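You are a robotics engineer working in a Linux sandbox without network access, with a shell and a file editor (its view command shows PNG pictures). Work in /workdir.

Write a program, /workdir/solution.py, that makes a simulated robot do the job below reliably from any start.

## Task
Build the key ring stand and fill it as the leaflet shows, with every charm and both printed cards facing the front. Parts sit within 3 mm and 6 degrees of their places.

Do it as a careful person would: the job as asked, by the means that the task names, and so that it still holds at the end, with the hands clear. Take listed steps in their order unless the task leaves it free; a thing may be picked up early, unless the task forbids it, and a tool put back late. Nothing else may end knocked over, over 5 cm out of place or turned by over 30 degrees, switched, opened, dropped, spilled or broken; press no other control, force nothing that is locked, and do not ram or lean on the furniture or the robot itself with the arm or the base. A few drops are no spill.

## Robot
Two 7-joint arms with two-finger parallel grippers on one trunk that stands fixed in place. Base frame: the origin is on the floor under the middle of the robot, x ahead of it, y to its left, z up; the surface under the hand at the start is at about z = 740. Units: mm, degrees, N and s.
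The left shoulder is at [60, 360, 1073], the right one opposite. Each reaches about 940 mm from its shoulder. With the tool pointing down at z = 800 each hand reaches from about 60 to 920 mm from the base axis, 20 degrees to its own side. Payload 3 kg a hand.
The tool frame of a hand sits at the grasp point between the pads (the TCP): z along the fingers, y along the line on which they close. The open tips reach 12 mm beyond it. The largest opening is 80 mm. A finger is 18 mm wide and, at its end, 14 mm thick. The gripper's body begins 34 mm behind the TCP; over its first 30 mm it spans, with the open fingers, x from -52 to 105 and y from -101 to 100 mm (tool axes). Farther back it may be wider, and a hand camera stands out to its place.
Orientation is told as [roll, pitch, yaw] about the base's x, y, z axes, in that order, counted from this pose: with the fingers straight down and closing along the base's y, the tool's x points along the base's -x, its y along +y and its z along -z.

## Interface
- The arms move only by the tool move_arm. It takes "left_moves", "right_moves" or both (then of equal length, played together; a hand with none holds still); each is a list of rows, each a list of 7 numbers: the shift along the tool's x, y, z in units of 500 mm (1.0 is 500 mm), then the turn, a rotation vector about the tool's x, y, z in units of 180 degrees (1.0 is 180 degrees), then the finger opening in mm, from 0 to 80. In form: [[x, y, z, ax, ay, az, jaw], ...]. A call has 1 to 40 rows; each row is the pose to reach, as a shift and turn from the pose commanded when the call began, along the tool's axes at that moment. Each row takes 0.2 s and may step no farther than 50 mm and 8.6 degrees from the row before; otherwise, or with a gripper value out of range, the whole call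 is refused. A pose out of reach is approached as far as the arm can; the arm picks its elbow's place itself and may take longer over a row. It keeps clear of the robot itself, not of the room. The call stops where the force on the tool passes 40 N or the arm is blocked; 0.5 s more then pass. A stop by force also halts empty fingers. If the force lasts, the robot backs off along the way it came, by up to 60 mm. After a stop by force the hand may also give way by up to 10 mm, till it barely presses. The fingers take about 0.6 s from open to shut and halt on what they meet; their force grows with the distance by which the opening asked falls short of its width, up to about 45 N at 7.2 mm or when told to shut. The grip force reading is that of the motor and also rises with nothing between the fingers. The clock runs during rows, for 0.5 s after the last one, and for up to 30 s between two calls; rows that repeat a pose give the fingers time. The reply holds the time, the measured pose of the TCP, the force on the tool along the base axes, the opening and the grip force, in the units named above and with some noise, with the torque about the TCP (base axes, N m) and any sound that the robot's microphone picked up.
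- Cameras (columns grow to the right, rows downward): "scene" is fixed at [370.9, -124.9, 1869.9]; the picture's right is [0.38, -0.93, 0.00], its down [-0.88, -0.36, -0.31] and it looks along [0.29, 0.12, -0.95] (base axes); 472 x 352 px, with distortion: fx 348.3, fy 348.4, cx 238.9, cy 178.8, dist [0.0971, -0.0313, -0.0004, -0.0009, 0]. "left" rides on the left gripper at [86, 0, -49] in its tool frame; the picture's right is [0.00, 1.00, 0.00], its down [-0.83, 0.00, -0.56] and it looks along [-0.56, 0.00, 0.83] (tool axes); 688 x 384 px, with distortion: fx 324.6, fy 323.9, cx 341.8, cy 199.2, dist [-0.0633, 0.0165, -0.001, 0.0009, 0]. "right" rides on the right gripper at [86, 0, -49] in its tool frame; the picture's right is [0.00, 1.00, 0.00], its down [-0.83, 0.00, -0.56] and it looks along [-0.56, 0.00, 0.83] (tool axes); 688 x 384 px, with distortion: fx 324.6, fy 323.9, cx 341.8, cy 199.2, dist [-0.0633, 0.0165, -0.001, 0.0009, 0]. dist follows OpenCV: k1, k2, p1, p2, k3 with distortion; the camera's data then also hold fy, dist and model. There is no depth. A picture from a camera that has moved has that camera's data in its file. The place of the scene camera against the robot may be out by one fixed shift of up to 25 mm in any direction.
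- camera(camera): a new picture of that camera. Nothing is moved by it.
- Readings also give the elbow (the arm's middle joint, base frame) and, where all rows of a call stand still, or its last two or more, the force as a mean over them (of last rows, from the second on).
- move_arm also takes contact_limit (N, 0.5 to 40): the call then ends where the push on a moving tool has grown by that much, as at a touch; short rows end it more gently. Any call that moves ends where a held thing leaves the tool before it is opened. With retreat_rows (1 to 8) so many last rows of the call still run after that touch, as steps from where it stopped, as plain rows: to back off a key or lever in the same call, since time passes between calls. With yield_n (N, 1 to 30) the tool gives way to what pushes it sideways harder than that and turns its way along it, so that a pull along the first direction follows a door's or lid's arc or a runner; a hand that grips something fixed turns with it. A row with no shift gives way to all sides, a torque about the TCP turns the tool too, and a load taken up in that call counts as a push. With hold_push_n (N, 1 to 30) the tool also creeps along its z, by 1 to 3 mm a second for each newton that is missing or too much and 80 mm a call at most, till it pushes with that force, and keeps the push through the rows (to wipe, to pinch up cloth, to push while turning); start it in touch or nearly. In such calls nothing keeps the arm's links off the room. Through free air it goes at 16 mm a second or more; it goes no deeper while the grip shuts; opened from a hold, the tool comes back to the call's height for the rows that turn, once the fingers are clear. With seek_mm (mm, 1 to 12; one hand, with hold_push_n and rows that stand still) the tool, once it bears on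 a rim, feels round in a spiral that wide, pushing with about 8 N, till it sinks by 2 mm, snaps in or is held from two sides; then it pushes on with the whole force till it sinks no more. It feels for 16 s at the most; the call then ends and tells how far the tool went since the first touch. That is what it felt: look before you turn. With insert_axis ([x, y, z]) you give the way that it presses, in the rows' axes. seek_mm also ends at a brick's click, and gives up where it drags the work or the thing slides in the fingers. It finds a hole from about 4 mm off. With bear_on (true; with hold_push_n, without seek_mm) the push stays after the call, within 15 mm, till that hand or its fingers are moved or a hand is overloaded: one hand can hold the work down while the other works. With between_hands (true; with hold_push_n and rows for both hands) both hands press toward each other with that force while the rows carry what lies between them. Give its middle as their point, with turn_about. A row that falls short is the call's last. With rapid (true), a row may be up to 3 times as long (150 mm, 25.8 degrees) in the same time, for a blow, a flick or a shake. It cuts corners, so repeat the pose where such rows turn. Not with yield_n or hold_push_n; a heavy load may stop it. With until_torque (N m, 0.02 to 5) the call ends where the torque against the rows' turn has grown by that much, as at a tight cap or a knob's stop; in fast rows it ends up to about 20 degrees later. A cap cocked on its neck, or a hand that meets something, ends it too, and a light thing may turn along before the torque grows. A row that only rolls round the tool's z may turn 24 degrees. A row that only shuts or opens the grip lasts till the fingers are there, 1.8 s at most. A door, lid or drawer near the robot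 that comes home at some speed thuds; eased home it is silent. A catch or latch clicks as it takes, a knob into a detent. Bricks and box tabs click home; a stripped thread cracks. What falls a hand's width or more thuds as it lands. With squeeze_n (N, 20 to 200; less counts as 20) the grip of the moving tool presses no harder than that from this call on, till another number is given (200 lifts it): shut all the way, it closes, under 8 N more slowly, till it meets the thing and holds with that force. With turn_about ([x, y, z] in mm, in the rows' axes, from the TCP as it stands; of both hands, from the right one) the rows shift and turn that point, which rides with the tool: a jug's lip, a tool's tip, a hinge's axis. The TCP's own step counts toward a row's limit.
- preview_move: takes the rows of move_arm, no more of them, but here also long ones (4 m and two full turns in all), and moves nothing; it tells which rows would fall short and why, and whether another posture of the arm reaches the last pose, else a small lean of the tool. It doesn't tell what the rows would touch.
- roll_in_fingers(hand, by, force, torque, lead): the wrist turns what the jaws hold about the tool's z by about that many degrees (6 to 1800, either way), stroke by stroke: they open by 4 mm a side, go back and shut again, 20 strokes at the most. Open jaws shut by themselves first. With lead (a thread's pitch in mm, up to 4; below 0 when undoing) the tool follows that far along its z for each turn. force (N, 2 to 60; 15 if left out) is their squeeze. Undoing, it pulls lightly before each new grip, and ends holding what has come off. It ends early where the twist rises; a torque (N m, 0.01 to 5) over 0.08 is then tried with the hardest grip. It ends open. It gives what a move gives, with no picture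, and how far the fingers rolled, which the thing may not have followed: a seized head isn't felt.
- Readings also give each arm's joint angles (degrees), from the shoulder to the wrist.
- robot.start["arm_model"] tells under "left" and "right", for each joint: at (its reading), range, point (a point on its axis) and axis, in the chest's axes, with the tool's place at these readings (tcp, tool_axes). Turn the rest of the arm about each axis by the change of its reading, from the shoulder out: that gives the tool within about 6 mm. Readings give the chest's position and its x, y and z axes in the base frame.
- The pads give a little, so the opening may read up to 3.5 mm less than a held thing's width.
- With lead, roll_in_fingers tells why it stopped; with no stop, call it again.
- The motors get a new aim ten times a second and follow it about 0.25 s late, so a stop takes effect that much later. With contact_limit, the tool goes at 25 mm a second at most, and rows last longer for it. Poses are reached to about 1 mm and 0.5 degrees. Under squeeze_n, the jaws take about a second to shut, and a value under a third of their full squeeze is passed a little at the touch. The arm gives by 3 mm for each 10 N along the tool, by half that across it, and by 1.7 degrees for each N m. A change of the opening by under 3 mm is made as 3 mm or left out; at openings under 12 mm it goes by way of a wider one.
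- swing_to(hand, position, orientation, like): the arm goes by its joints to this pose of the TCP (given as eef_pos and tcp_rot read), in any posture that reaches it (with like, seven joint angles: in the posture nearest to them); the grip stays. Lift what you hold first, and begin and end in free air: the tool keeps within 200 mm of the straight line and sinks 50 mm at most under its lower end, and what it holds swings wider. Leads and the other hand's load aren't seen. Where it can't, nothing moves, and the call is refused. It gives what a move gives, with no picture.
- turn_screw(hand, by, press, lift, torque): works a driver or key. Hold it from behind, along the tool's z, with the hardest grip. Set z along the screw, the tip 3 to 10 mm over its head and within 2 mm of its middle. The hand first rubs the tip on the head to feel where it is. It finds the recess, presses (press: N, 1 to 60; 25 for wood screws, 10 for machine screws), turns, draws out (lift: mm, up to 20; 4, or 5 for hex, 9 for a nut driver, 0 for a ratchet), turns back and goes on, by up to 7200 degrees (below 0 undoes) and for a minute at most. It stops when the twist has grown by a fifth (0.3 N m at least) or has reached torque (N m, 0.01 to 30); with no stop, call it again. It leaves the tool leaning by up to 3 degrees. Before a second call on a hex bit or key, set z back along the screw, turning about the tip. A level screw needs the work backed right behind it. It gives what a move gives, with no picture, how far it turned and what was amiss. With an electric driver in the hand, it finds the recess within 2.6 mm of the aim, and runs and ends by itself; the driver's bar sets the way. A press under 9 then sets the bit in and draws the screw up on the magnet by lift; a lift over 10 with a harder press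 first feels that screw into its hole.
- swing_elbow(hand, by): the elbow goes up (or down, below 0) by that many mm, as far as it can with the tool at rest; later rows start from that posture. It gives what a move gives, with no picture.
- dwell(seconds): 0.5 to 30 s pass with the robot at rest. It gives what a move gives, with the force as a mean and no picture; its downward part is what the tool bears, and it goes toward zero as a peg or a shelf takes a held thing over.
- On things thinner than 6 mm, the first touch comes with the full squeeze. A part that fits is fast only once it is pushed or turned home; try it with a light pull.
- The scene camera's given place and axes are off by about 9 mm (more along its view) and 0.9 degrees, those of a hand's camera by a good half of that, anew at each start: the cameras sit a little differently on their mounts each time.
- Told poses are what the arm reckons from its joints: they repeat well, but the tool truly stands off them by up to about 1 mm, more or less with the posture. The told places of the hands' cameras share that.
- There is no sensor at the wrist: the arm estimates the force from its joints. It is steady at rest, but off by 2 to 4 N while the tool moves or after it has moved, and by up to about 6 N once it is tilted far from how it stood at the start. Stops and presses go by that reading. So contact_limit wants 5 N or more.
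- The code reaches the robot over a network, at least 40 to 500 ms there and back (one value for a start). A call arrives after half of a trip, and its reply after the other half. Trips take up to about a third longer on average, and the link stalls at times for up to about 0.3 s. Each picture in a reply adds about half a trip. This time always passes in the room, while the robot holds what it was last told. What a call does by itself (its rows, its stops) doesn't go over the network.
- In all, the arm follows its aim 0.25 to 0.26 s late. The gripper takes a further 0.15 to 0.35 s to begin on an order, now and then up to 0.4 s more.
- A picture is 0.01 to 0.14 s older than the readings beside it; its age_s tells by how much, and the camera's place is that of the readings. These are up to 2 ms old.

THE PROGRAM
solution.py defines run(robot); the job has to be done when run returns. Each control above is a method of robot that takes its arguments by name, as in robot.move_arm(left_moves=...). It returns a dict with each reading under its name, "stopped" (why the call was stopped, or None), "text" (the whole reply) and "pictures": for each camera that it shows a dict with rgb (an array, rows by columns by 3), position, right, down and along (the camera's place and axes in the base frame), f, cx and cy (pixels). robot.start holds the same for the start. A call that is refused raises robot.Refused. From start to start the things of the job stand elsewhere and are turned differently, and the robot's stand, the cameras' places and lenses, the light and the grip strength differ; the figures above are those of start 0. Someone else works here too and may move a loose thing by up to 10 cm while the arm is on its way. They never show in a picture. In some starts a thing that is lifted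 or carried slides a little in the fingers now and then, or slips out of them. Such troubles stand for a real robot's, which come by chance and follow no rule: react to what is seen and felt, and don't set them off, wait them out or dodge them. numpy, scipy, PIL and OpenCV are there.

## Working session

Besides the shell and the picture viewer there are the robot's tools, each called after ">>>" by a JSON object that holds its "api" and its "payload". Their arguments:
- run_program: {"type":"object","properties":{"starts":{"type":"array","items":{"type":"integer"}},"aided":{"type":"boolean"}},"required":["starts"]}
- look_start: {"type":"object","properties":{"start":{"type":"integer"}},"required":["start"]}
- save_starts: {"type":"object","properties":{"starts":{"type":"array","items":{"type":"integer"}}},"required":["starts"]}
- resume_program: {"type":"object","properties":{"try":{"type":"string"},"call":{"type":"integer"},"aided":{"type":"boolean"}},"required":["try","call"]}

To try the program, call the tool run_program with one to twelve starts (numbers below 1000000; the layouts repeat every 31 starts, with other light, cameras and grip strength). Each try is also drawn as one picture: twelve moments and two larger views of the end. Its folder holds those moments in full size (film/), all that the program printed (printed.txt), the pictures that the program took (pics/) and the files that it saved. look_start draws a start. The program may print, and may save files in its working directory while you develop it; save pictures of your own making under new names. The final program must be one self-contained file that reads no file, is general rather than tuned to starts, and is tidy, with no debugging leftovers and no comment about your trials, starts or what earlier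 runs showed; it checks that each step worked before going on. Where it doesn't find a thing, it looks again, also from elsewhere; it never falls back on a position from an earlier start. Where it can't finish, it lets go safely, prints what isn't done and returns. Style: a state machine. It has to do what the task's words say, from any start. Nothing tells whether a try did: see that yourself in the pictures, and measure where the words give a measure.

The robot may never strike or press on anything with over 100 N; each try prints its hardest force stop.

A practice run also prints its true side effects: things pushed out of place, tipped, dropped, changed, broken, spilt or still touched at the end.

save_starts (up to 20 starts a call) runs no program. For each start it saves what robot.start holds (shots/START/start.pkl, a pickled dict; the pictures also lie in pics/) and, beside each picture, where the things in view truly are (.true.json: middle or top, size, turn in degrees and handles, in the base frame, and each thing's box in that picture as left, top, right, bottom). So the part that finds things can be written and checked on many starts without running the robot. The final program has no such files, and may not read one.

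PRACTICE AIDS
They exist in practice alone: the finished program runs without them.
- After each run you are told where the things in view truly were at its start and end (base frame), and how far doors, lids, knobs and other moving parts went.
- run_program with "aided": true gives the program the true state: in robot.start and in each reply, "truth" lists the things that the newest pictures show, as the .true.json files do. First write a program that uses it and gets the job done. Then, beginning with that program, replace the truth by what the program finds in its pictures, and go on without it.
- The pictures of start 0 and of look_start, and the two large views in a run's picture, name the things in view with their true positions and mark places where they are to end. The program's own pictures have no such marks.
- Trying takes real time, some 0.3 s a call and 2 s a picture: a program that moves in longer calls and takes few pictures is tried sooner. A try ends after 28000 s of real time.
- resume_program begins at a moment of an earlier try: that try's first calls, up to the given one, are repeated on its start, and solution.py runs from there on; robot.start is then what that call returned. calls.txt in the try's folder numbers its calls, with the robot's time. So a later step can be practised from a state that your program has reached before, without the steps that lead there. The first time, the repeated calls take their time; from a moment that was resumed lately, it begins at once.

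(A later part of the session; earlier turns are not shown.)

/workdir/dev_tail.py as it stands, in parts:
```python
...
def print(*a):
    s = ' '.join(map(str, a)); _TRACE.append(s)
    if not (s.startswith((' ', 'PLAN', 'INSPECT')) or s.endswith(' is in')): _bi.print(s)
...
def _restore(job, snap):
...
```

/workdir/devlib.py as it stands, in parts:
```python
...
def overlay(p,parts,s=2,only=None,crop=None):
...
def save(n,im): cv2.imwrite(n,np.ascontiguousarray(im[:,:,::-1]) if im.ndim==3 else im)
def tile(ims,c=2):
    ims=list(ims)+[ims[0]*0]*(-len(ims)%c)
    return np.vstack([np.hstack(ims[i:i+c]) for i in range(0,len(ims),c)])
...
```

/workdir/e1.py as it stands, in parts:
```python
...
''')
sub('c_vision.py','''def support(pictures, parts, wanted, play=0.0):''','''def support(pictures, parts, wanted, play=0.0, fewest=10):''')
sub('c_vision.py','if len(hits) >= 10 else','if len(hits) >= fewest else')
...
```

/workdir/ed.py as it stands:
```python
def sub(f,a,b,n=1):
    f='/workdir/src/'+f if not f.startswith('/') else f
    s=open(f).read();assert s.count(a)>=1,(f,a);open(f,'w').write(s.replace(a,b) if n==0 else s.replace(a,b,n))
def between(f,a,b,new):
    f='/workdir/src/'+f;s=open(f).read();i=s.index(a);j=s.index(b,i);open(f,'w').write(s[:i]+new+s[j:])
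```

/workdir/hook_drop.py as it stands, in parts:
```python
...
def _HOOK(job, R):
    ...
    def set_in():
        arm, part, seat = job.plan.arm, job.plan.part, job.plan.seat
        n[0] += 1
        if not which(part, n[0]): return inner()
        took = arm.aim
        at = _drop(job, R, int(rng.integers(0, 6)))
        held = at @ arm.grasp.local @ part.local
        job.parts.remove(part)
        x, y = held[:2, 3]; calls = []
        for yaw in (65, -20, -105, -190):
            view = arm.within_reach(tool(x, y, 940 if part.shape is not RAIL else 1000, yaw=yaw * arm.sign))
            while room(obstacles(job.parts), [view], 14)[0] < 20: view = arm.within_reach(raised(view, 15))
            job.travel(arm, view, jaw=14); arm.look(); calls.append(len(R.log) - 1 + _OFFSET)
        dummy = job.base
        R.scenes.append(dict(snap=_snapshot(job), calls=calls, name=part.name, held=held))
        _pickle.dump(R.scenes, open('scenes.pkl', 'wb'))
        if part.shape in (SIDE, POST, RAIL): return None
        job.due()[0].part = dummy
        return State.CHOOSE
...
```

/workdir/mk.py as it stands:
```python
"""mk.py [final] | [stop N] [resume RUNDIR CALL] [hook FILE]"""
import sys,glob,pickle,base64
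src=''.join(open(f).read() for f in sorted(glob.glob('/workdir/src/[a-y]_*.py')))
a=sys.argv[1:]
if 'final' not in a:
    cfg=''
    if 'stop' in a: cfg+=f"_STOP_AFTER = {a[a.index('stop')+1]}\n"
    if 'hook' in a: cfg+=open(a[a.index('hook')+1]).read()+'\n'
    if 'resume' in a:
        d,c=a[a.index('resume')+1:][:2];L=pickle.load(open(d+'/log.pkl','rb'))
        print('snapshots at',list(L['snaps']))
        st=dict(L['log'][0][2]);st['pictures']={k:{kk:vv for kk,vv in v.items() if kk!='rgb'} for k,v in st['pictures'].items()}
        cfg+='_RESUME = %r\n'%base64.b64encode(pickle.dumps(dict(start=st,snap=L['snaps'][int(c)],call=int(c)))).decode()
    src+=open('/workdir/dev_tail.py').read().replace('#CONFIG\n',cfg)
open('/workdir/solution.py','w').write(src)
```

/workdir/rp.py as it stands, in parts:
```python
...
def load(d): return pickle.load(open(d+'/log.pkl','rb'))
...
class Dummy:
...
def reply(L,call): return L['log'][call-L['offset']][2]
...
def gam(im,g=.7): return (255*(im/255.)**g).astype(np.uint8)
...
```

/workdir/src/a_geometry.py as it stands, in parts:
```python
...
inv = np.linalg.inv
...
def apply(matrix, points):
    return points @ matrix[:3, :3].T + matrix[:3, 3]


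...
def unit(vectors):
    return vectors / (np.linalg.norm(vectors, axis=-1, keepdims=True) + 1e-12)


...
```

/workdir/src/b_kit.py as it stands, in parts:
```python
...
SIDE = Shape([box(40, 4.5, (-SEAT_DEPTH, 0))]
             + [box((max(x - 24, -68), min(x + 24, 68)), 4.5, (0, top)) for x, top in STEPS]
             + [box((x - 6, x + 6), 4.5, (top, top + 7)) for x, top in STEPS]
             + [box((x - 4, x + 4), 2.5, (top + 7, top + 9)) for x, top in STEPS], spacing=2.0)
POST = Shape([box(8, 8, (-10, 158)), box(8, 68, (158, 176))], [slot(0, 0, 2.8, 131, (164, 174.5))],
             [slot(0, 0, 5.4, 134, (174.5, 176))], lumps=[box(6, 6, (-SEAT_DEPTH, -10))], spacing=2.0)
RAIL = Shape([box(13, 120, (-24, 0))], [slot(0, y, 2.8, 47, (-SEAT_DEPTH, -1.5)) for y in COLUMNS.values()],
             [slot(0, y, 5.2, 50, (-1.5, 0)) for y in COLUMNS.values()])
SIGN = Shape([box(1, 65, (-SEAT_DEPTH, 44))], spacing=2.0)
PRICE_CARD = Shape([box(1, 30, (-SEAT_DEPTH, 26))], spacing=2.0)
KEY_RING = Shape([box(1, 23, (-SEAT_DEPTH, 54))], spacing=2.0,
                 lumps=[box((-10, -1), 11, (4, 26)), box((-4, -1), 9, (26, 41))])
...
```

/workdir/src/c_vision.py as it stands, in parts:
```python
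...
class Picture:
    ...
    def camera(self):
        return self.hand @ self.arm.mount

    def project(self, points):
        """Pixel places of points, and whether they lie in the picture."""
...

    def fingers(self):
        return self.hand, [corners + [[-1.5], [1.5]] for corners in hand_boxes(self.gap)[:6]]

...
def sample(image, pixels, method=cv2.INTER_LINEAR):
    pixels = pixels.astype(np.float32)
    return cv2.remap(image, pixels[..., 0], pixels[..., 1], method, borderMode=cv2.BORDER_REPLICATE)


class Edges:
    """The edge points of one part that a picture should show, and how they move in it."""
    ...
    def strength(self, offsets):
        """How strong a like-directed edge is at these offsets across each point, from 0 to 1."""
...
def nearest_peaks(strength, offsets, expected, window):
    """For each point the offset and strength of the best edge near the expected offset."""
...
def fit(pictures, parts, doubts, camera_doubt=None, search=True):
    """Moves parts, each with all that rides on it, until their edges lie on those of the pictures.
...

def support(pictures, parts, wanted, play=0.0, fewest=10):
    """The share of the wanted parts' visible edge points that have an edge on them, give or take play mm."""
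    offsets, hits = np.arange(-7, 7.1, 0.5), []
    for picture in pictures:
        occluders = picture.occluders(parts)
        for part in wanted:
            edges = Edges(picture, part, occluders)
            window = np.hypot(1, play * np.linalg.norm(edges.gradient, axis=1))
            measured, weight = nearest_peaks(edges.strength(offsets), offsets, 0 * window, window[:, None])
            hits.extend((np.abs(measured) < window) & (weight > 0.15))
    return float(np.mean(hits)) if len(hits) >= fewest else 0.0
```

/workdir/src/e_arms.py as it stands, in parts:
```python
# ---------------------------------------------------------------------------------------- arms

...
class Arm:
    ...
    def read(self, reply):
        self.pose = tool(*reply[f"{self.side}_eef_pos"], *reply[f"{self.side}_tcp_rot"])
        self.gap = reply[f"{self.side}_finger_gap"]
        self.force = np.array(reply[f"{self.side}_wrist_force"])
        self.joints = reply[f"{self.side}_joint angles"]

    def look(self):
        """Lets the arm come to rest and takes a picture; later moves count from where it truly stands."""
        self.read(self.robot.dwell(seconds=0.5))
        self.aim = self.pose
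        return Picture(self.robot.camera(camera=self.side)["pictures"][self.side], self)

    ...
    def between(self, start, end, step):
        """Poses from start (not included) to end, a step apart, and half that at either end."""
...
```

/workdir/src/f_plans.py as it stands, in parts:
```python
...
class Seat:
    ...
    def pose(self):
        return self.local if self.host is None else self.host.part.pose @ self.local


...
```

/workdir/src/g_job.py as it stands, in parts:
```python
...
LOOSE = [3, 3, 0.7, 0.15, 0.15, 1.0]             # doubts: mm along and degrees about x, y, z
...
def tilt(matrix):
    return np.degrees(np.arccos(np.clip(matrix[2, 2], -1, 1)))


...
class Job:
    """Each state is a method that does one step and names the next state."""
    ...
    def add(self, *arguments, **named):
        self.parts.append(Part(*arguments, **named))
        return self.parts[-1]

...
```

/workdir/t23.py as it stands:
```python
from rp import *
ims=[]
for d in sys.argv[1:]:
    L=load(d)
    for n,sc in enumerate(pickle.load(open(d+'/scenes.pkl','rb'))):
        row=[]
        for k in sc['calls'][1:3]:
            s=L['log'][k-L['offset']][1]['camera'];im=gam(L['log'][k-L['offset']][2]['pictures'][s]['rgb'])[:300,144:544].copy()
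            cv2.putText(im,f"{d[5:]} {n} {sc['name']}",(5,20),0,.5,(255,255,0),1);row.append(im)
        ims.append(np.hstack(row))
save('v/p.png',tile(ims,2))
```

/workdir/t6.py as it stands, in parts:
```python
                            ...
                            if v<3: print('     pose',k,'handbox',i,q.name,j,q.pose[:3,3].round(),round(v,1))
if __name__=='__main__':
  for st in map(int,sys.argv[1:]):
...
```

View /workdir/v/p.png

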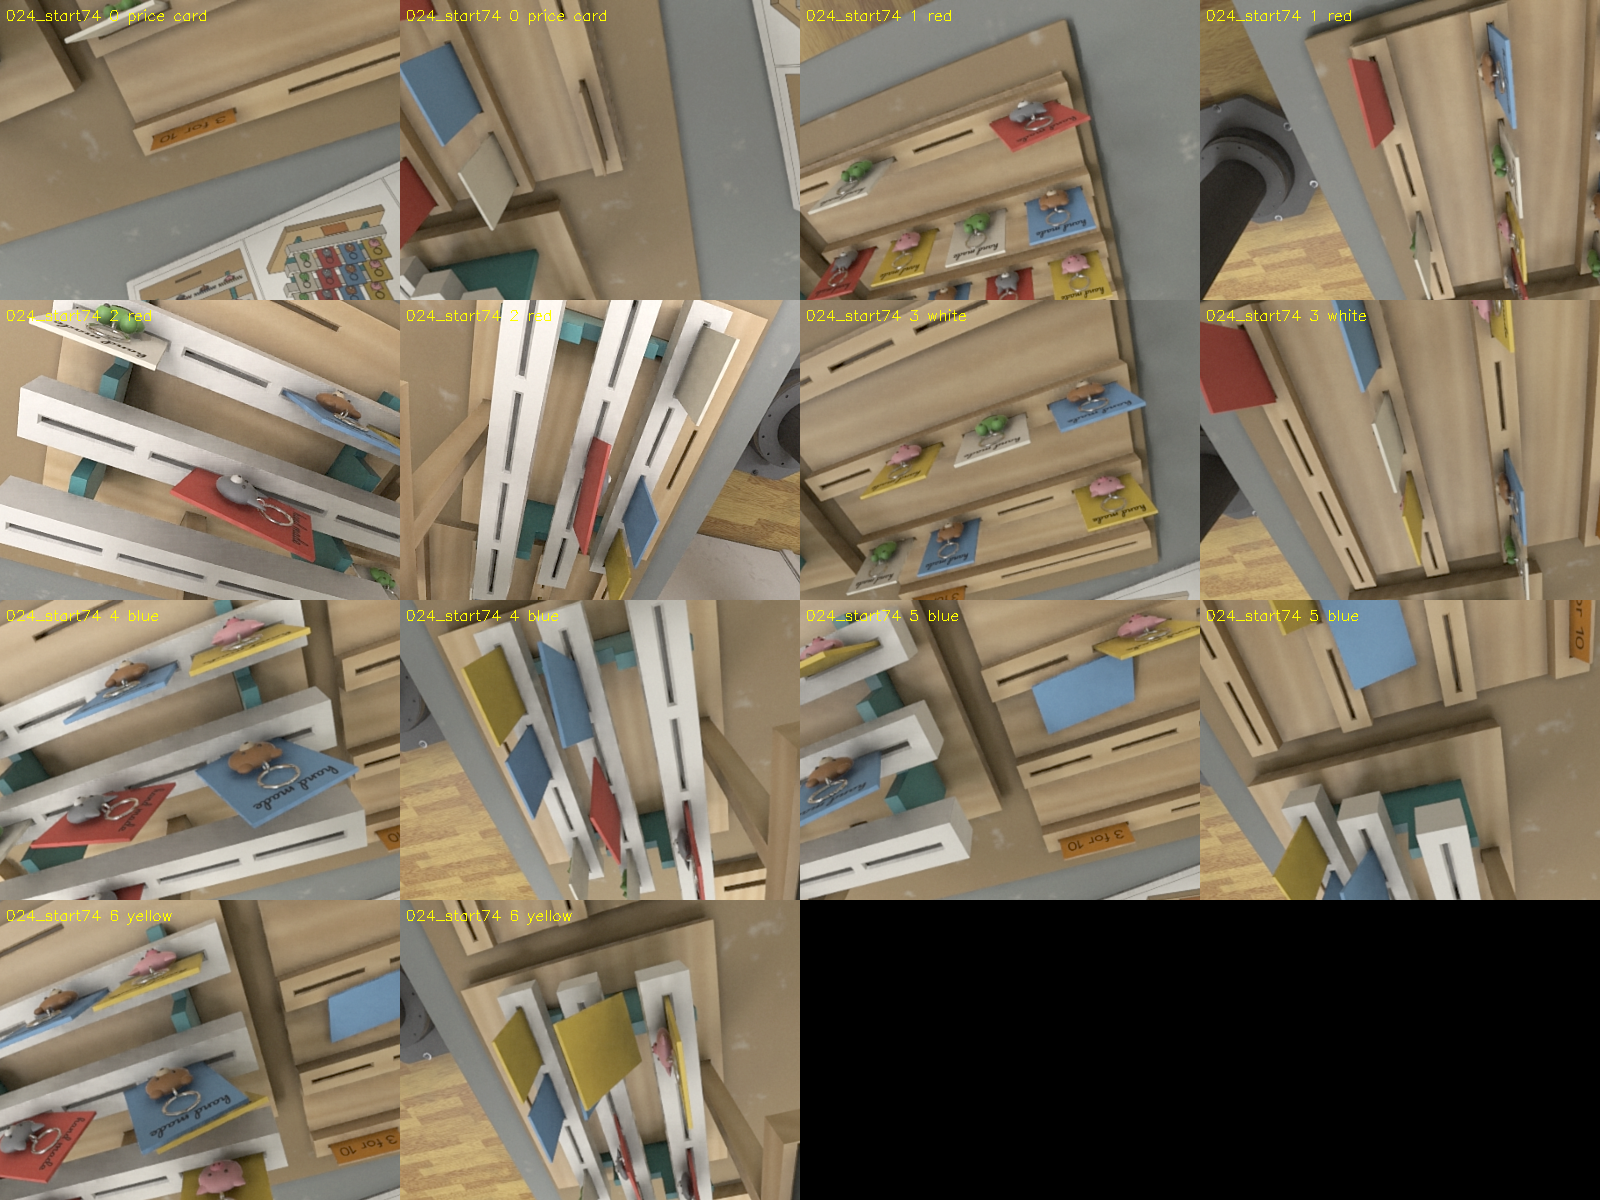

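```bash
cd /workdir && (cat hook_drop.py; echo '_SEED=2
def _WHICH(rng):
    k = int(rng.integers(0, 7)); k = [1, 2, 3, 4, 5, 2, 1][k]
    return lambda part, n: n == k') | sed -e 's/rng.integers(0, 6)/rng.integers(1, 7)/' > h.py; python mk.py hook h.py
```

```text
(no output)
```

>>> {"api": "run_program", "payload": {"starts": [0,1,5,9,13,16,21,28], "aided": true}}

```text
start 0: the program ran to its end; ended at 78 s after 46 calls; force stops 0; side effects: none; picture: runs/025_start0/film.png
truly, at the start (base frame, mm): key ring stand base middle [711.0, -22.0, 759.0], turned 81.0 degrees; stepped side middle [795.0, -230.0, 802.0], turned -90.0 degrees; stepped side middle [795.0, -300.0, 802.0], turned -90.0 degrees; slotted rail middle [533.0, -331.0, 757.0], turned 90.0 degrees; slotted rail middle [629.0, -325.0, 761.0], turned -90.0 degrees; slotted rail middle [686.0, -325.0, 761.0], turned -90.0 degrees; carded pig key ring middle [659.0, 238.0, 791.0], turned -90.0 degrees; carded pig key ring middle [584.0, 302.0, 791.0], turned -90.0 degrees; carded pig key ring middle [734.0, 366.0, 791.0], turned -90.0 degrees; carded bear key ring middle [584.0, 174.0, 791.0], turned -90.0 degrees; carded bear key ring middle [734.0, 238.0, 791.0], turned -90.0 degrees; carded bear key ring middle [659.0, 366.0, 791.0], turned -90.0 degrees; carded cat key ring middle [584.0, 366.0, 791.0], turned -90.0 degrees; carded cat key ring middle [659.0, 174.0, 791.0], turned -90.0 degrees; carded cat key ring middle [734.0, 302.0, 791.0], turned -90.0 degrees; carded frog key ring middle [659.0, 302.0, 791.0], turned -90.0 degrees
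truly, at the end (base frame, mm): key ring stand base middle [711.0, -22.0, 759.0], turned 81.0 degrees; stepped side middle [768.0, -163.0, 773.0], turned -90.0 degrees; stepped side middle [795.0, -300.0, 802.0], turned -90.0 degrees; slotted rail middle [533.0, -331.0, 757.0], turned 90.0 degrees; slotted rail middle [629.0, -325.0, 761.0], turned -90.0 degrees; slotted rail middle [686.0, -325.0, 761.0], turned -90.0 degrees; carded pig key ring middle [659.0, 238.0, 791.0], turned -90.0 degrees; carded pig key ring middle [584.0, 302.0, 791.0], turned -90.0 degrees; carded pig key ring middle [734.0, 366.0, 791.0], turned -90.0 degrees; carded bear key ring middle [584.0, 174.0, 791.0], turned -90.0 degrees; carded bear key ring middle [734.0, 238.0, 791.0], turned -90.0 degrees; carded bear key ring middle [659.0, 366.0, 791.0], turned -90.0 degrees; carded cat key ring middle [584.0, 366.0, 791.0], turned -90.0 degrees; carded cat key ring middle [659.0, 174.0, 791.0], turned -90.0 degrees; carded cat key ring middle [734.0, 302.0, 791.0], turned -90.0 degrees; carded frog key ring middle [659.0, 302.0, 791.0], turned -90.0 degrees
DROPPED side row 5 at [ 769. -200.  851.]
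END 77.3

start 1: the program ran to its end; ended at 142 s after 97 calls; force stops 0; side effects: none; picture: runs/025_start1/film.png
truly, at the start (base frame, mm): key ring stand base middle [735.0, -30.0, 759.0], turned -90.0 degrees; stepped side middle [795.0, -230.0, 802.0], turned -90.0 degrees; stepped side middle [795.0, -300.0, 802.0], turned -90.0 degrees; slotted rail middle [540.0, -67.0, 760.0], turned 80.0 degrees; slotted rail middle [629.0, -325.0, 761.0], turned -90.0 degrees; slotted rail middle [686.0, -325.0, 761.0], turned -90.0 degrees; carded pig key ring middle [659.0, 238.0, 791.0], turned -90.0 degrees; carded pig key ring middle [584.0, 302.0, 791.0], turned -90.0 degrees; carded pig key ring middle [734.0, 366.0, 791.0], turned -90.0 degrees; carded bear key ring middle [584.0, 174.0, 791.0], turned -90.0 degrees; carded bear key ring middle [734.0, 238.0, 791.0], turned -90.0 degrees; carded bear key ring middle [659.0, 366.0, 791.0], turned -90.0 degrees; carded cat key ring middle [584.0, 366.0, 791.0], turned -90.0 degrees; carded cat key ring middle [659.0, 174.0, 791.0], turned -90.0 degrees; carded cat key ring middle [734.0, 302.0, 791.0], turned -90.0 degrees; carded frog key ring middle [659.0, 302.0, 791.0], turned -90.0 degrees
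truly, at the end (base frame, mm): key ring stand base middle [703.0, -6.0, 759.0], turned -92.0 degrees; stepped side middle [700.0, -91.0, 802.0], turned -92.0 degrees; stepped side middle [798.0, -202.0, 773.0], turned -161.0 degrees; slotted rail middle [540.0, -67.0, 760.0], turned 80.0 degrees; slotted rail middle [629.0, -325.0, 761.0], turned -90.0 degrees; slotted rail middle [686.0, -325.0, 761.0], turned -90.0 degrees; carded pig key ring middle [658.0, 238.0, 791.0], turned -90.0 degrees; carded pig key ring middle [583.0, 302.0, 791.0], turned -90.0 degrees; carded pig key ring middle [734.0, 366.0, 791.0], turned -90.0 degrees; carded bear key ring middle [583.0, 174.0, 791.0], turned -90.0 degrees; carded bear key ring middle [733.0, 238.0, 791.0], turned -90.0 degrees; carded bear key ring middle [658.0, 366.0, 791.0], turned -90.0 degrees; carded cat key ring middle [583.0, 366.0, 791.0], turned -90.0 degrees; carded cat key ring middle [658.0, 174.0, 791.0], turned -90.0 degrees; carded cat key ring middle [733.0, 302.0, 791.0], turned -90.0 degrees; carded frog key ring middle [658.0, 302.0, 791.0], turned -90.0 degrees
set_in: stopped in row 5 (right hand): the held thing left the tool; the commanded pose is now the measured one
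LOST side
not done: left side, rail 1, rail 2, rail 3, sign, price card, yellow key ring in row 1, blue key ring in row 1, red key ring in row 1, white key ring in row 1, red key ring in row 2, red key ring in row 3, white key ring in row 3, white key ring in row 2, blue key ring in row 2, blue key ring in row 3, yellow key ring in row 3, yellow key ring in row 2
END 142.4

start 5: the program ran to its end; ended at 262 s after 160 calls; force stops 0; side effects: none; picture: runs/025_start5/film.png
truly, at the start (base frame, mm): key ring stand base middle [717.0, 16.0, 759.0], turned 14.0 degrees; stepped side middle [795.0, -180.0, 802.0], turned -90.0 degrees; stepped side middle [795.0, -250.0, 802.0], turned -90.0 degrees; slotted rail middle [533.0, -166.0, 756.0], turned 90.0 degrees; slotted rail middle [629.0, -275.0, 761.0], turned -90.0 degrees; slotted rail middle [686.0, -275.0, 761.0], turned -90.0 degrees; carded pig key ring middle [659.0, 288.0, 791.0], turned -90.0 degrees; carded pig key ring middle [584.0, 352.0, 791.0], turned -90.0 degrees; carded pig key ring middle [734.0, 416.0, 791.0], turned -90.0 degrees; carded bear key ring middle [584.0, 224.0, 791.0], turned -90.0 degrees; carded bear key ring middle [734.0, 288.0, 791.0], turned -90.0 degrees; carded bear key ring middle [659.0, 416.0, 791.0], turned -90.0 degrees; carded cat key ring middle [584.0, 416.0, 791.0], turned -90.0 degrees; carded cat key ring middle [659.0, 224.0, 791.0], turned -90.0 degrees; carded cat key ring middle [734.0, 352.0, 791.0], turned -90.0 degrees; carded frog key ring middle [659.0, 352.0, 791.0], turned -90.0 degrees
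truly, at the end (base frame, mm): key ring stand base middle [668.0, 2.0, 759.0], turned -92.0 degrees; stepped side middle [671.0, 87.0, 802.0], turned -92.0 degrees; stepped side middle [665.0, -82.0, 802.0], turned -92.0 degrees; slotted rail middle [532.0, -166.0, 756.0], turned 90.0 degrees; slotted rail middle [620.0, 4.0, 795.0], turned -92.0 degrees; slotted rail middle [686.0, -276.0, 761.0], turned -90.0 degrees; carded pig key ring middle [658.0, 288.0, 791.0], turned -90.0 degrees; carded pig key ring middle [583.0, 352.0, 791.0], turned -90.0 degrees; carded pig key ring middle [733.0, 416.0, 791.0], turned -90.0 degrees; carded bear key ring middle [583.0, 224.0, 791.0], turned -90.0 degrees; carded bear key ring middle [733.0, 288.0, 791.0], turned -90.0 degrees; carded bear key ring middle [658.0, 416.0, 791.0], turned -90.0 degrees; carded cat key ring middle [583.0, 416.0, 791.0], turned -90.0 degrees; carded cat key ring middle [658.0, 224.0, 791.0], turned -90.0 degrees; carded cat key ring middle [733.0, 352.0, 791.0], turned -90.0 degrees; carded frog key ring middle [658.0, 352.0, 791.0], turned -90.0 degrees
DROPPED rail row 2 at [ 686. -379.  888.]
END 261.9

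start 9: the program ran to its end; ended at 184 s after 126 calls; force stops 0; side effects: none; picture: runs/025_start9/film.png
truly, at the start (base frame, mm): key ring stand base middle [735.0, -30.0, 759.0], turned -90.0 degrees; stepped side middle [795.0, -230.0, 802.0], turned -90.0 degrees; stepped side middle [795.0, -300.0, 802.0], turned -90.0 degrees; slotted rail middle [572.0, -325.0, 761.0], turned -90.0 degrees; slotted rail middle [629.0, -325.0, 761.0], turned -90.0 degrees; slotted rail middle [686.0, -295.0, 761.0], turned -94.0 degrees; carded pig key ring middle [659.0, 238.0, 791.0], turned -90.0 degrees; carded pig key ring middle [584.0, 302.0, 791.0], turned -90.0 degrees; carded pig key ring middle [734.0, 366.0, 791.0], turned -90.0 degrees; carded bear key ring middle [584.0, 174.0, 791.0], turned -90.0 degrees; carded bear key ring middle [734.0, 238.0, 791.0], turned -90.0 degrees; carded bear key ring middle [659.0, 366.0, 791.0], turned -90.0 degrees; carded cat key ring middle [584.0, 366.0, 791.0], turned -90.0 degrees; carded cat key ring middle [659.0, 174.0, 791.0], turned -90.0 degrees; carded cat key ring middle [734.0, 302.0, 791.0], turned -90.0 degrees; carded frog key ring middle [659.0, 302.0, 791.0], turned -90.0 degrees
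truly, at the end (base frame, mm): key ring stand base middle [666.0, -6.0, 759.0], turned -93.0 degrees; stepped side middle [662.0, -90.0, 802.0], turned -92.0 degrees; stepped side middle [669.0, 80.0, 802.0], turned -93.0 degrees; slotted rail middle [580.0, -299.0, 761.0], turned -90.0 degrees; slotted rail middle [629.0, -325.0, 761.0], turned -90.0 degrees; slotted rail middle [618.0, -3.0, 795.0], turned 88.0 degrees; carded pig key ring middle [658.0, 238.0, 791.0], turned -90.0 degrees; carded pig key ring middle [583.0, 302.0, 791.0], turned -90.0 degrees; carded pig key ring middle [733.0, 366.0, 791.0], turned -90.0 degrees; carded bear key ring middle [583.0, 174.0, 791.0], turned -90.0 degrees; carded bear key ring middle [733.0, 238.0, 791.0], turned -90.0 degrees; carded bear key ring middle [658.0, 366.0, 791.0], turned -90.0 degrees; carded cat key ring middle [583.0, 366.0, 791.0], turned -90.0 degrees; carded cat key ring middle [658.0, 174.0, 791.0], turned -90.0 degrees; carded frog key ring middle [658.0, 302.0, 791.0], turned -90.0 degrees; carded frog key ring middle [733.0, 174.0, 791.0], turned -90.0 degrees
DROPPED rail row 3 at [ 589. -369.  868.]
END 183.8

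start 13: the program ran to its end; ended at 75 s after 46 calls; force stops 0; side effects: none; picture: runs/025_start13/film.png
truly, at the start (base frame, mm): key ring stand base middle [768.0, -1.0, 759.0], turned 173.0 degrees; stepped side middle [845.0, -180.0, 802.0], turned -90.0 degrees; stepped side middle [845.0, -250.0, 802.0], turned -90.0 degrees; slotted rail middle [617.0, -304.0, 761.0], turned -99.0 degrees; slotted rail middle [679.0, -275.0, 761.0], turned -90.0 degrees; slotted rail middle [736.0, -275.0, 761.0], turned -90.0 degrees; carded pig key ring middle [709.0, 288.0, 791.0], turned -90.0 degrees; carded pig key ring middle [634.0, 352.0, 791.0], turned -90.0 degrees; carded pig key ring middle [784.0, 416.0, 791.0], turned -90.0 degrees; carded bear key ring middle [634.0, 224.0, 791.0], turned -90.0 degrees; carded bear key ring middle [784.0, 288.0, 791.0], turned -90.0 degrees; carded bear key ring middle [709.0, 416.0, 791.0], turned -90.0 degrees; carded cat key ring middle [634.0, 416.0, 791.0], turned -90.0 degrees; carded cat key ring middle [709.0, 224.0, 791.0], turned -90.0 degrees; carded cat key ring middle [784.0, 352.0, 791.0], turned -90.0 degrees; carded frog key ring middle [709.0, 352.0, 791.0], turned -90.0 degrees
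truly, at the end (base frame, mm): key ring stand base middle [768.0, -1.0, 759.0], turned 173.0 degrees; stepped side middle [802.0, -132.0, 794.0], turned -97.0 degrees; stepped side middle [845.0, -250.0, 802.0], turned -90.0 degrees; slotted rail middle [617.0, -304.0, 761.0], turned -98.0 degrees; slotted rail middle [679.0, -275.0, 761.0], turned -90.0 degrees; slotted rail middle [736.0, -275.0, 761.0], turned -90.0 degrees; carded pig key ring middle [709.0, 288.0, 791.0], turned -90.0 degrees; carded pig key ring middle [634.0, 352.0, 791.0], turned -90.0 degrees; carded pig key ring middle [784.0, 416.0, 791.0], turned -90.0 degrees; carded bear key ring middle [634.0, 224.0, 791.0], turned -90.0 degrees; carded bear key ring middle [784.0, 288.0, 791.0], turned -90.0 degrees; carded bear key ring middle [709.0, 416.0, 791.0], turned -90.0 degrees; carded cat key ring middle [634.0, 416.0, 791.0], turned -90.0 degrees; carded cat key ring middle [709.0, 224.0, 791.0], turned -90.0 degrees; carded cat key ring middle [784.0, 352.0, 791.0], turned -90.0 degrees; carded frog key ring middle [709.0, 352.0, 791.0], turned -90.0 degrees
DROPPED side row 3 at [ 803. -132.  850.]
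END 74.9

start 16: the program ran to its end; ended at 83 s after 46 calls; force stops 0; side effects: none; picture: runs/025_start16/film.png
truly, at the start (base frame, mm): key ring stand base middle [735.0, -30.0, 759.0], turned -90.0 degrees; stepped side middle [795.0, -230.0, 802.0], turned -90.0 degrees; stepped side middle [795.0, -300.0, 802.0], turned -90.0 degrees; slotted rail middle [564.0, -216.0, 761.0], turned -97.0 degrees; slotted rail middle [633.0, -359.0, 761.0], turned 93.0 degrees; slotted rail middle [686.0, -325.0, 761.0], turned -90.0 degrees; carded pig key ring middle [659.0, 238.0, 791.0], turned -90.0 degrees; carded pig key ring middle [584.0, 302.0, 791.0], turned -90.0 degrees; carded pig key ring middle [734.0, 366.0, 791.0], turned -90.0 degrees; carded bear key ring middle [584.0, 174.0, 791.0], turned -90.0 degrees; carded bear key ring middle [734.0, 238.0, 791.0], turned -90.0 degrees; carded bear key ring middle [659.0, 366.0, 791.0], turned -90.0 degrees; carded cat key ring middle [584.0, 366.0, 791.0], turned -90.0 degrees; carded cat key ring middle [659.0, 174.0, 791.0], turned -90.0 degrees; carded cat key ring middle [734.0, 302.0, 791.0], turned -90.0 degrees; carded frog key ring middle [659.0, 302.0, 791.0], turned -90.0 degrees
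truly, at the end (base frame, mm): key ring stand base middle [735.0, -30.0, 759.0], turned -90.0 degrees; stepped side middle [748.0, -83.0, 773.0], turned 35.0 degrees; stepped side middle [795.0, -300.0, 802.0], turned -90.0 degrees; slotted rail middle [564.0, -216.0, 761.0], turned -97.0 degrees; slotted rail middle [633.0, -359.0, 761.0], turned 93.0 degrees; slotted rail middle [686.0, -325.0, 761.0], turned -90.0 degrees; carded pig key ring middle [659.0, 238.0, 791.0], turned -90.0 degrees; carded pig key ring middle [584.0, 302.0, 791.0], turned -90.0 degrees; carded pig key ring middle [734.0, 366.0, 791.0], turned -90.0 degrees; carded bear key ring middle [584.0, 174.0, 791.0], turned -90.0 degrees; carded bear key ring middle [734.0, 238.0, 791.0], turned -90.0 degrees; carded bear key ring middle [659.0, 366.0, 791.0], turned -90.0 degrees; carded cat key ring middle [584.0, 366.0, 791.0], turned -90.0 degrees; carded cat key ring middle [659.0, 174.0, 791.0], turned -90.0 degrees; carded cat key ring middle [734.0, 302.0, 791.0], turned -90.0 degrees; carded frog key ring middle [659.0, 302.0, 791.0], turned -90.0 degrees
DROPPED side row 3 at [ 732. -115.  851.]
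END 82.6

start 21: the program ran to its end; ended at 250 s after 150 calls; force stops 0; side effects: none; picture: runs/025_start21/film.png
truly, at the start (base frame, mm): key ring stand base middle [714.0, -34.0, 759.0], turned 84.0 degrees; stepped side middle [795.0, -230.0, 802.0], turned -90.0 degrees; stepped side middle [795.0, -300.0, 802.0], turned -90.0 degrees; slotted rail middle [558.0, -357.0, 761.0], turned 103.0 degrees; slotted rail middle [629.0, -325.0, 761.0], turned -90.0 degrees; slotted rail middle [686.0, -325.0, 761.0], turned -90.0 degrees; carded pig key ring middle [659.0, 238.0, 791.0], turned -90.0 degrees; carded pig key ring middle [584.0, 302.0, 791.0], turned -90.0 degrees; carded pig key ring middle [734.0, 366.0, 791.0], turned -90.0 degrees; carded bear key ring middle [584.0, 174.0, 791.0], turned -90.0 degrees; carded bear key ring middle [734.0, 238.0, 791.0], turned -90.0 degrees; carded bear key ring middle [659.0, 366.0, 791.0], turned -90.0 degrees; carded cat key ring middle [584.0, 366.0, 791.0], turned -90.0 degrees; carded cat key ring middle [659.0, 174.0, 791.0], turned -90.0 degrees; carded cat key ring middle [734.0, 302.0, 791.0], turned -90.0 degrees; carded frog key ring middle [659.0, 302.0, 791.0], turned -90.0 degrees
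truly, at the end (base frame, mm): key ring stand base middle [660.0, -7.0, 759.0], turned -90.0 degrees; stepped side middle [661.0, -92.0, 802.0], turned -90.0 degrees; stepped side middle [660.0, 78.0, 802.0], turned -89.0 degrees; slotted rail middle [613.0, -8.0, 795.0], turned 90.0 degrees; slotted rail middle [630.0, -326.0, 761.0], turned -90.0 degrees; slotted rail middle [686.0, -325.0, 761.0], turned -90.0 degrees; carded pig key ring middle [583.0, 302.0, 791.0], turned -90.0 degrees; carded bear key ring middle [583.0, 174.0, 791.0], turned -90.0 degrees; carded frog key ring middle [733.0, 174.0, 791.0], turned -90.0 degrees; carded frog key ring middle [583.0, 238.0, 791.0], turned -90.0 degrees; sign post middle [742.0, -7.0, 849.0], turned 91.0 degrees; orange price card middle [815.0, 185.0, 776.0], turned -90.0 degrees; parts holder middle [795.0, -320.0, 759.0], turned -90.0 degrees; door lever middle [339.0, 621.0, 1021.0], turned to -0.0 degrees (shut 0.0, open 40.0); key ring ware board middle [710.0, -30.0, 744.0], turned -90.0 degrees; card holder middle [703.0, 270.0, 759.0], turned -90.0 degrees
truly, parts that move: door lever turns from 0 (shut) to 40 (open) degrees: -0 at the start, -0 to -0 on the way, -0 at the end
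DROPPED rail row 1 at [ 629. -429.  867.]
END 249.6

start 28: the program ran to its end; ended at 142 s after 93 calls; force stops 0; side effects: none; picture: runs/025_start28/film.png
truly, at the start (base frame, mm): key ring stand base middle [735.0, -25.0, 759.0], turned -90.0 degrees; stepped side middle [794.0, -225.0, 802.0], turned -90.0 degrees; stepped side middle [794.0, -295.0, 802.0], turned -90.0 degrees; slotted rail middle [571.0, -320.0, 761.0], turned -90.0 degrees; slotted rail middle [628.0, -320.0, 761.0], turned -90.0 degrees; slotted rail middle [685.0, -320.0, 761.0], turned -90.0 degrees; carded pig key ring middle [660.0, 243.0, 791.0], turned -90.0 degrees; carded pig key ring middle [585.0, 307.0, 791.0], turned -90.0 degrees; carded pig key ring middle [735.0, 371.0, 791.0], turned -90.0 degrees; carded bear key ring middle [584.0, 179.0, 791.0], turned -90.0 degrees; carded bear key ring middle [735.0, 243.0, 791.0], turned -90.0 degrees; carded bear key ring middle [660.0, 371.0, 791.0], turned -90.0 degrees; carded cat key ring middle [585.0, 371.0, 791.0], turned -90.0 degrees; carded cat key ring middle [659.0, 179.0, 791.0], turned -90.0 degrees; carded cat key ring middle [735.0, 307.0, 791.0], turned -90.0 degrees; carded frog key ring middle [660.0, 307.0, 791.0], turned -90.0 degrees
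truly, at the end (base frame, mm): key ring stand base middle [666.0, -2.0, 759.0], turned -92.0 degrees; stepped side middle [663.0, -87.0, 802.0], turned -92.0 degrees; stepped side middle [756.0, -333.0, 776.0], turned 177.0 degrees; slotted rail middle [571.0, -320.0, 761.0], turned -90.0 degrees; slotted rail middle [628.0, -320.0, 761.0], turned -90.0 degrees; slotted rail middle [685.0, -320.0, 761.0], turned -90.0 degrees; carded pig key ring middle [659.0, 243.0, 791.0], turned -90.0 degrees; carded pig key ring middle [584.0, 307.0, 791.0], turned -90.0 degrees; carded pig key ring middle [734.0, 371.0, 791.0], turned -90.0 degrees; carded bear key ring middle [584.0, 179.0, 791.0], turned -90.0 degrees; carded bear key ring middle [734.0, 243.0, 791.0], turned -90.0 degrees; carded bear key ring middle [659.0, 371.0, 791.0], turned -90.0 degrees; carded cat key ring middle [584.0, 371.0, 791.0], turned -90.0 degrees; carded cat key ring middle [659.0, 179.0, 791.0], turned -90.0 degrees; carded cat key ring middle [734.0, 307.0, 791.0], turned -90.0 degrees; carded frog key ring middle [659.0, 307.0, 791.0], turned -90.0 degrees
DROPPED side row 5 at [ 785. -274. 1016.]
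END 141.4
```

```bash
cd /workdir && sed -i 's/for k in sc\[.calls.\]\[1:3\]/for k in sc["calls"][1:3]/' t23.py && python t23.py runs/025_start{0,5,9,13,16,21,28}; grep -B3 "held thing left" runs/025_start1/trace.txt | head -5 | cut -c1-200
```

```text
    #87 126s move r n1 [ 792.9 -299.5  808.8] e [-0.4  0.4 -0.1 -0.1  0.1  0.1] F [0.9 2.2 1.7] gap 8.5 37.5 
    #88 128s move r n4 [ 792.7 -300.   831. ] e [-0.6 -0.1  0.1 -0.2  0.1  0.1] F [ 1.5  1.2 -0.3] gap 8.5 37.7 
  [set_in]
    #89 130s move r n22 [ 793.3 -300.   972.7] e [  90.2 -379.3  143.2   -0.5   -0.2    1.9] F [ 0.1  1.  -1. ] gap 0.0 29.7 stopped in row 5 (right hand): the held thing left the tool; the commanded 
set_in: stopped in row 5 (right hand): the held thing left the tool; the commanded pose is now the measured one
```

View /workdir/v/p.png

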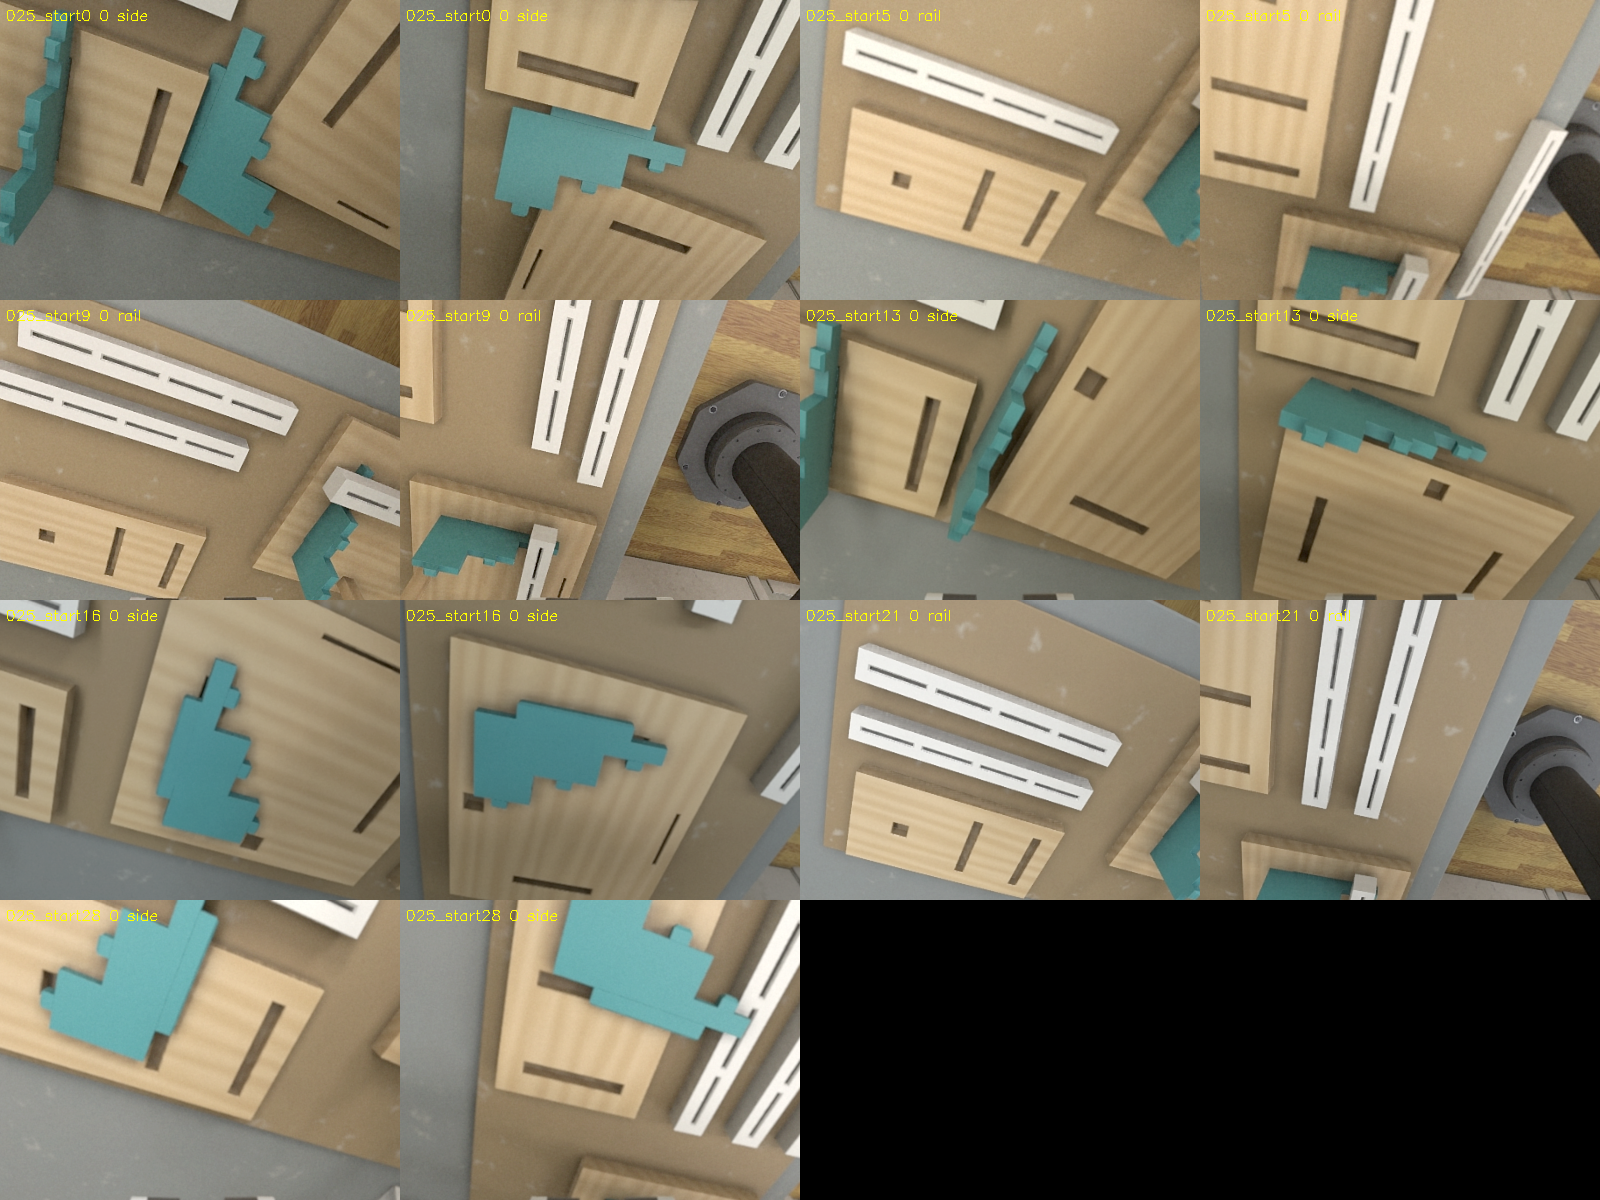

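```bash
cd /workdir && cp -r src src_bak2 && mv src/e_arms.py src/f_arms.py && mv src/f_plans.py src/g_plans.py && mv src/g_job.py src/j_job.py && cat > src/e_stray.py <<'E'
# -------------------------------------------------------------------- finding a thing that fell

class Traces:
    """The edges in a picture that no known part accounts for, as a field and as pairs of rays."""

    def __init__(self, picture, parts):
        self.picture, self.eye = picture, picture.camera[:3, 3]
        occluders, unknown = picture.occluders(parts), np.ones(picture.rgb.shape[:2], np.float32)
        for part in parts:
            for pixel in Edges(picture, part, occluders).pixels:
                cv2.circle(unknown, np.rint(pixel).astype(int).tolist(), 2, 0, -1)
        du, dv = picture.slopes
        doubled = np.dstack([(du * du - dv * dv).sum(2), (2 * du * dv).sum(2)])     # twice the edge's angle
        contrast = np.maximum(np.sqrt(np.linalg.norm(doubled, axis=2)) - 1.0, 0)
        self.field = cv2.GaussianBlur(unit(doubled) * (unknown * contrast / (contrast + 5))[..., None], (0, 0), 1.0)
        detector = cv2.createLineSegmentDetector(cv2.LSD_REFINE_STD, 0.8, 0.6, 1.0)
        segments = np.vstack([detector.detect(np.ascontiguousarray(picture.rgb[..., k], np.uint8))[0].reshape(-1, 2, 2)
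                              for k in range(3)])
        segments = segments[np.linalg.norm(segments[:, 1] - segments[:, 0], axis=1) > 14]
        segments = segments[sample(unknown, np.linspace(segments[:, 0], segments[:, 1], 12)).mean(0) > 0.55]
        self.rays = picture.rays(segments)

    def evidence(self, points, along):
        """How plainly an edge in the given direction runs through each point of a table of points."""
        pixels, inside = self.picture.project(points)
        du, dv = np.moveaxis(unit(self.picture.project(points + 0.5 * along)[0] - pixels), -1, 0)
        field = np.concatenate([sample(self.field, pixels[k:k + 30000]) for k in range(0, len(pixels), 30000)])
        return inside * (field[..., 0] * (dv * dv - du * du) - field[..., 1] * 2 * du * dv)


def stray_lines(traces, region, count=120):
    """The ends of straight edges in the region that two pictures show and the others bear out."""
    lines = []
    for first, second in itertools.permutations(traces, 2):
        planes = [unit(np.cross(trace.rays[:, 0], trace.rays[:, 1])) for trace in (first, second)]
        depths = planes[1] @ (second.eye - first.eye) / (first.rays @ planes[1].T + 1e-12)
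        ends = np.swapaxes(first.eye + depths[..., None] * first.rays[:, :, None], 1, 2)
        toward = unit(ends.mean(2) - second.eye)
        spans = (second.rays[:, 0] * second.rays[:, 1]).sum(1)
        on_second = (np.einsum("abk,bek->abe", toward, second.rays) > spans[:, None]).all(2)
        inside = ((ends > region[0]) & (ends < region[1])).all((2, 3))
        lines.extend(ends[on_second & inside & (np.abs(planes[0] @ planes[1].T) < 0.97)])
    if not lines:
        return np.zeros((0, 2, 3))
    lines, kept = np.array(lines), []
    steps = lines[:, 1] - lines[:, 0]
    points = np.linspace(lines[:, 0], lines[:, 1], 12, axis=1)
    evidence = np.sort([trace.evidence(points, unit(steps)[:, None]).mean(1) for trace in traces], axis=0)
    for index in np.argsort(-evidence[:-2].sum(0) - 0.3 * evidence[-2:].sum(0)):
        line = lines[index]
        if len(kept) < count and all(np.abs(line.mean(0) - other.mean(0)).max() > 3 for other in kept):
            kept.append(line)
    return np.array(kept)


def corner_frames(lines, gap):
    """Frames in the corners where two lines meet at right angles, with x along one and y along the other."""
    frames, middles, steps = [], lines.mean(1), lines[:, 1] - lines[:, 0]
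    ways, halves = unit(steps), np.linalg.norm(steps, axis=1) / 2
    for a, b in zip(*np.nonzero(np.abs(ways @ ways.T) < 0.12)):
        apart = middles[b] - middles[a]
        back, on = np.linalg.lstsq(np.c_[ways[a], ways[b]], apart, rcond=None)[0]
        miss = apart - back * ways[a] - on * ways[b]
        if np.linalg.norm(miss) < gap / 4 and max(abs(abs(back) - halves[a]), abs(abs(on) - halves[b])) < gap:
            x, y = -np.sign(back) * ways[a], np.sign(on) * ways[b]
            frames.append(pose(*(middles[a] + back * ways[a] + miss / 2)))
            frames[-1][:3, :3] = Rotation.from_matrix(np.c_[x, y, unit(np.cross(x, y))]).as_matrix()
    return np.array(frames).reshape(-1, 4, 4)


def find_fallen(pictures, parts, part, region):
    """Moves a part to the pose, of any tilt, in which the pictures show it; returns how well they do."""
    others, shape = [other for other in parts if other is not part], part.shape
    traces = [Traces(picture, others) for picture in pictures]
    strands = [shape.points[shape.strand == k][[0, -1]] for k in np.flatnonzero(np.bincount(shape.strand) > 4)]
    seen, own = corner_frames(stray_lines(traces, region), 14), corner_frames(np.array(strands), 3.5)
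    guesses = (seen[:, None] @ inv(own)).reshape(-1, 4, 4)
    if not len(guesses):
        return 0.0
    some = np.linspace(0, len(shape.points) - 1, 90).astype(int)
    points = np.einsum("nij,pj->npi", guesses[:, :3, :3], shape.points[some]) + guesses[:, None, :3, 3]
    along = np.einsum("nij,pj->npi", guesses[:, :3, :3], shape.along[some])
    scores = sum(trace.evidence(points, along).mean(1) for trace in traces)
    scores[points[..., 2].min(1) < region[0, 2]] = -np.inf
    results = []
    for _ in range(6):
        best = scores.argmax()
        scores[np.abs(np.sort(points, axis=1) - np.sort(points[best], axis=0)).mean((1, 2)) < 1] = -np.inf
        part.local = guesses[best]
        fit(pictures, parts, {part: [1.5, 1.5, 1.5, 2, 2, 2]})
        hits = edge_hits(pictures, parts, [part])
        results.append((hits.sum() - 0.5 * len(hits), hits.sum() / max(len(hits), 100), part.local))
    _, quality, part.local = max(results, key=lambda result: result[0])
    return quality


E
python - <<'E'
from ed import *
between('c_vision.py','def support(','# -----------' if False else 'def support(', '') if False else None
s=open('src/c_vision.py').read()
i=s.index('def support(')
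s=s[:i]+'''def edge_hits(pictures, parts, wanted, play=0.0):
    """For each visible edge point of the wanted parts, whether it has an edge on it, give or take play mm."""
    offsets, hits = np.arange(-7, 7.1, 0.5), []
    for picture in pictures:
        occluders = picture.occluders(parts)
        for part in wanted:
            edges = Edges(picture, part, occluders)
            window = np.hypot(1, play * np.linalg.norm(edges.gradient, axis=1))
            measured, weight = nearest_peaks(edges.strength(offsets), offsets, 0 * window, window[:, None])
            hits.extend((np.abs(measured) < window) & (weight > 0.15))
    return np.array(hits)


def support(pictures, parts, wanted, play=0.0, fewest=10):
    """The share of the wanted parts' visible edges that the pictures show."""
    hits = edge_hits(pictures, parts, wanted, play)
    return float(hits.mean()) if len(hits) >= fewest else 0.0


'''
open('src/c_vision.py','w').write(s)
sub('c_vision.py','''    def fingers(self):''','''    def rays(self, pixels):
        """The directions in which these pixels look."""
        lens = np.array([[self.focal[0], 0, self.centre[0]], [0, self.focal[1], self.centre[1]], [0, 0, 1]])
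        flat = cv2.undistortPoints(pixels.reshape(-1, 1, 2).astype(float), lens, np.array(self.distortion, float))
        return unit(np.insert(flat.reshape(pixels.shape), 2, 1, axis=-1)) @ self.camera[:3, :3].T

    def fingers(self):''')
E
cat > t24.py <<'E'
from rp import *
def scene(d,n):
    L=load(d);sc=pickle.load(open(d+'/scenes.pkl','rb'))[n]
    job=Job(Dummy(L['log'][0][2]));_restore(job,sc['snap'])
    pics=[picture(L,job,k) for k in sc['calls']]
    shape={'side':SIDE,'post':POST,'rail':RAIL,'sign':SIGN,'price card':PRICE_CARD}.get(sc['name'],KEY_RING)
    return L,job,pics,sc,shape
if __name__=='__main__':
  ims=[]
  for d in sys.argv[1:]:
    for n in range(len(pickle.load(open(d+'/scenes.pkl','rb')))):
        L,job,pics,sc,shape=scene(d,n);t=time.time()
        for root in [p for p in job.parts if p.carrier is None]: fit(pics,job.parts,{root:LOOSE},search=False)
        part=job.add(sc['name'],shape,sc['held'])
        x,y=sc['held'][:2,3];r=max(130,np.abs(shape.points).max()+60)
        q=find_fallen(pics,job.parts,part,np.array([[x-r,y-r,735],[x+r,y+r,970]]))
        mid=apply(part.pose,(shape.points.min(0)+shape.points.max(0))/2)
        tr=[t_ for k in sc['calls'] for t_ in (reply(L,k).get('truth') or [])]
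        best=min((np.linalg.norm(np.array(t_['centre'])-mid),t_['name'],t_['centre']) for t_ in tr if 'centre' in t_) if tr else None
        print(d[5:],n,sc['name'],'q %.2f'%q,mid.round(),'normal z %.2f'%part.pose[2,0],'tilt %.0f'%tilt(part.pose),best,'%.1fs'%(time.time()-t))
        p=max(pics,key=lambda p:len(Edges(p,part,p.occluders(job.parts)).points));u,v=p.project(mid)[0];u=int(np.clip(u,100,588));v=int(np.clip(v,75,309))
        ims.append(gam(overlay(p,job.parts,2,only=[part],crop=(u-100,v-75,u+100,v+75))))
  save('v/p.png',tile(ims,4))
E
python t24.py runs/024_start74 runs/025_start{0,5,9,13,16,21,28}
```

```text
Traceback (most recent call last):
  File "/workdir/t24.py", line 12, in <module>
    L,job,pics,sc,shape=scene(d,n);t=time.time()
                        ~~~~~^^^^^
  File "/workdir/t24.py", line 4, in scene
    job=Job(Dummy(L['log'][0][2]));_restore(job,sc['snap'])
                                   ^^^^^^^^
NameError: name '_restore' is not defined
```

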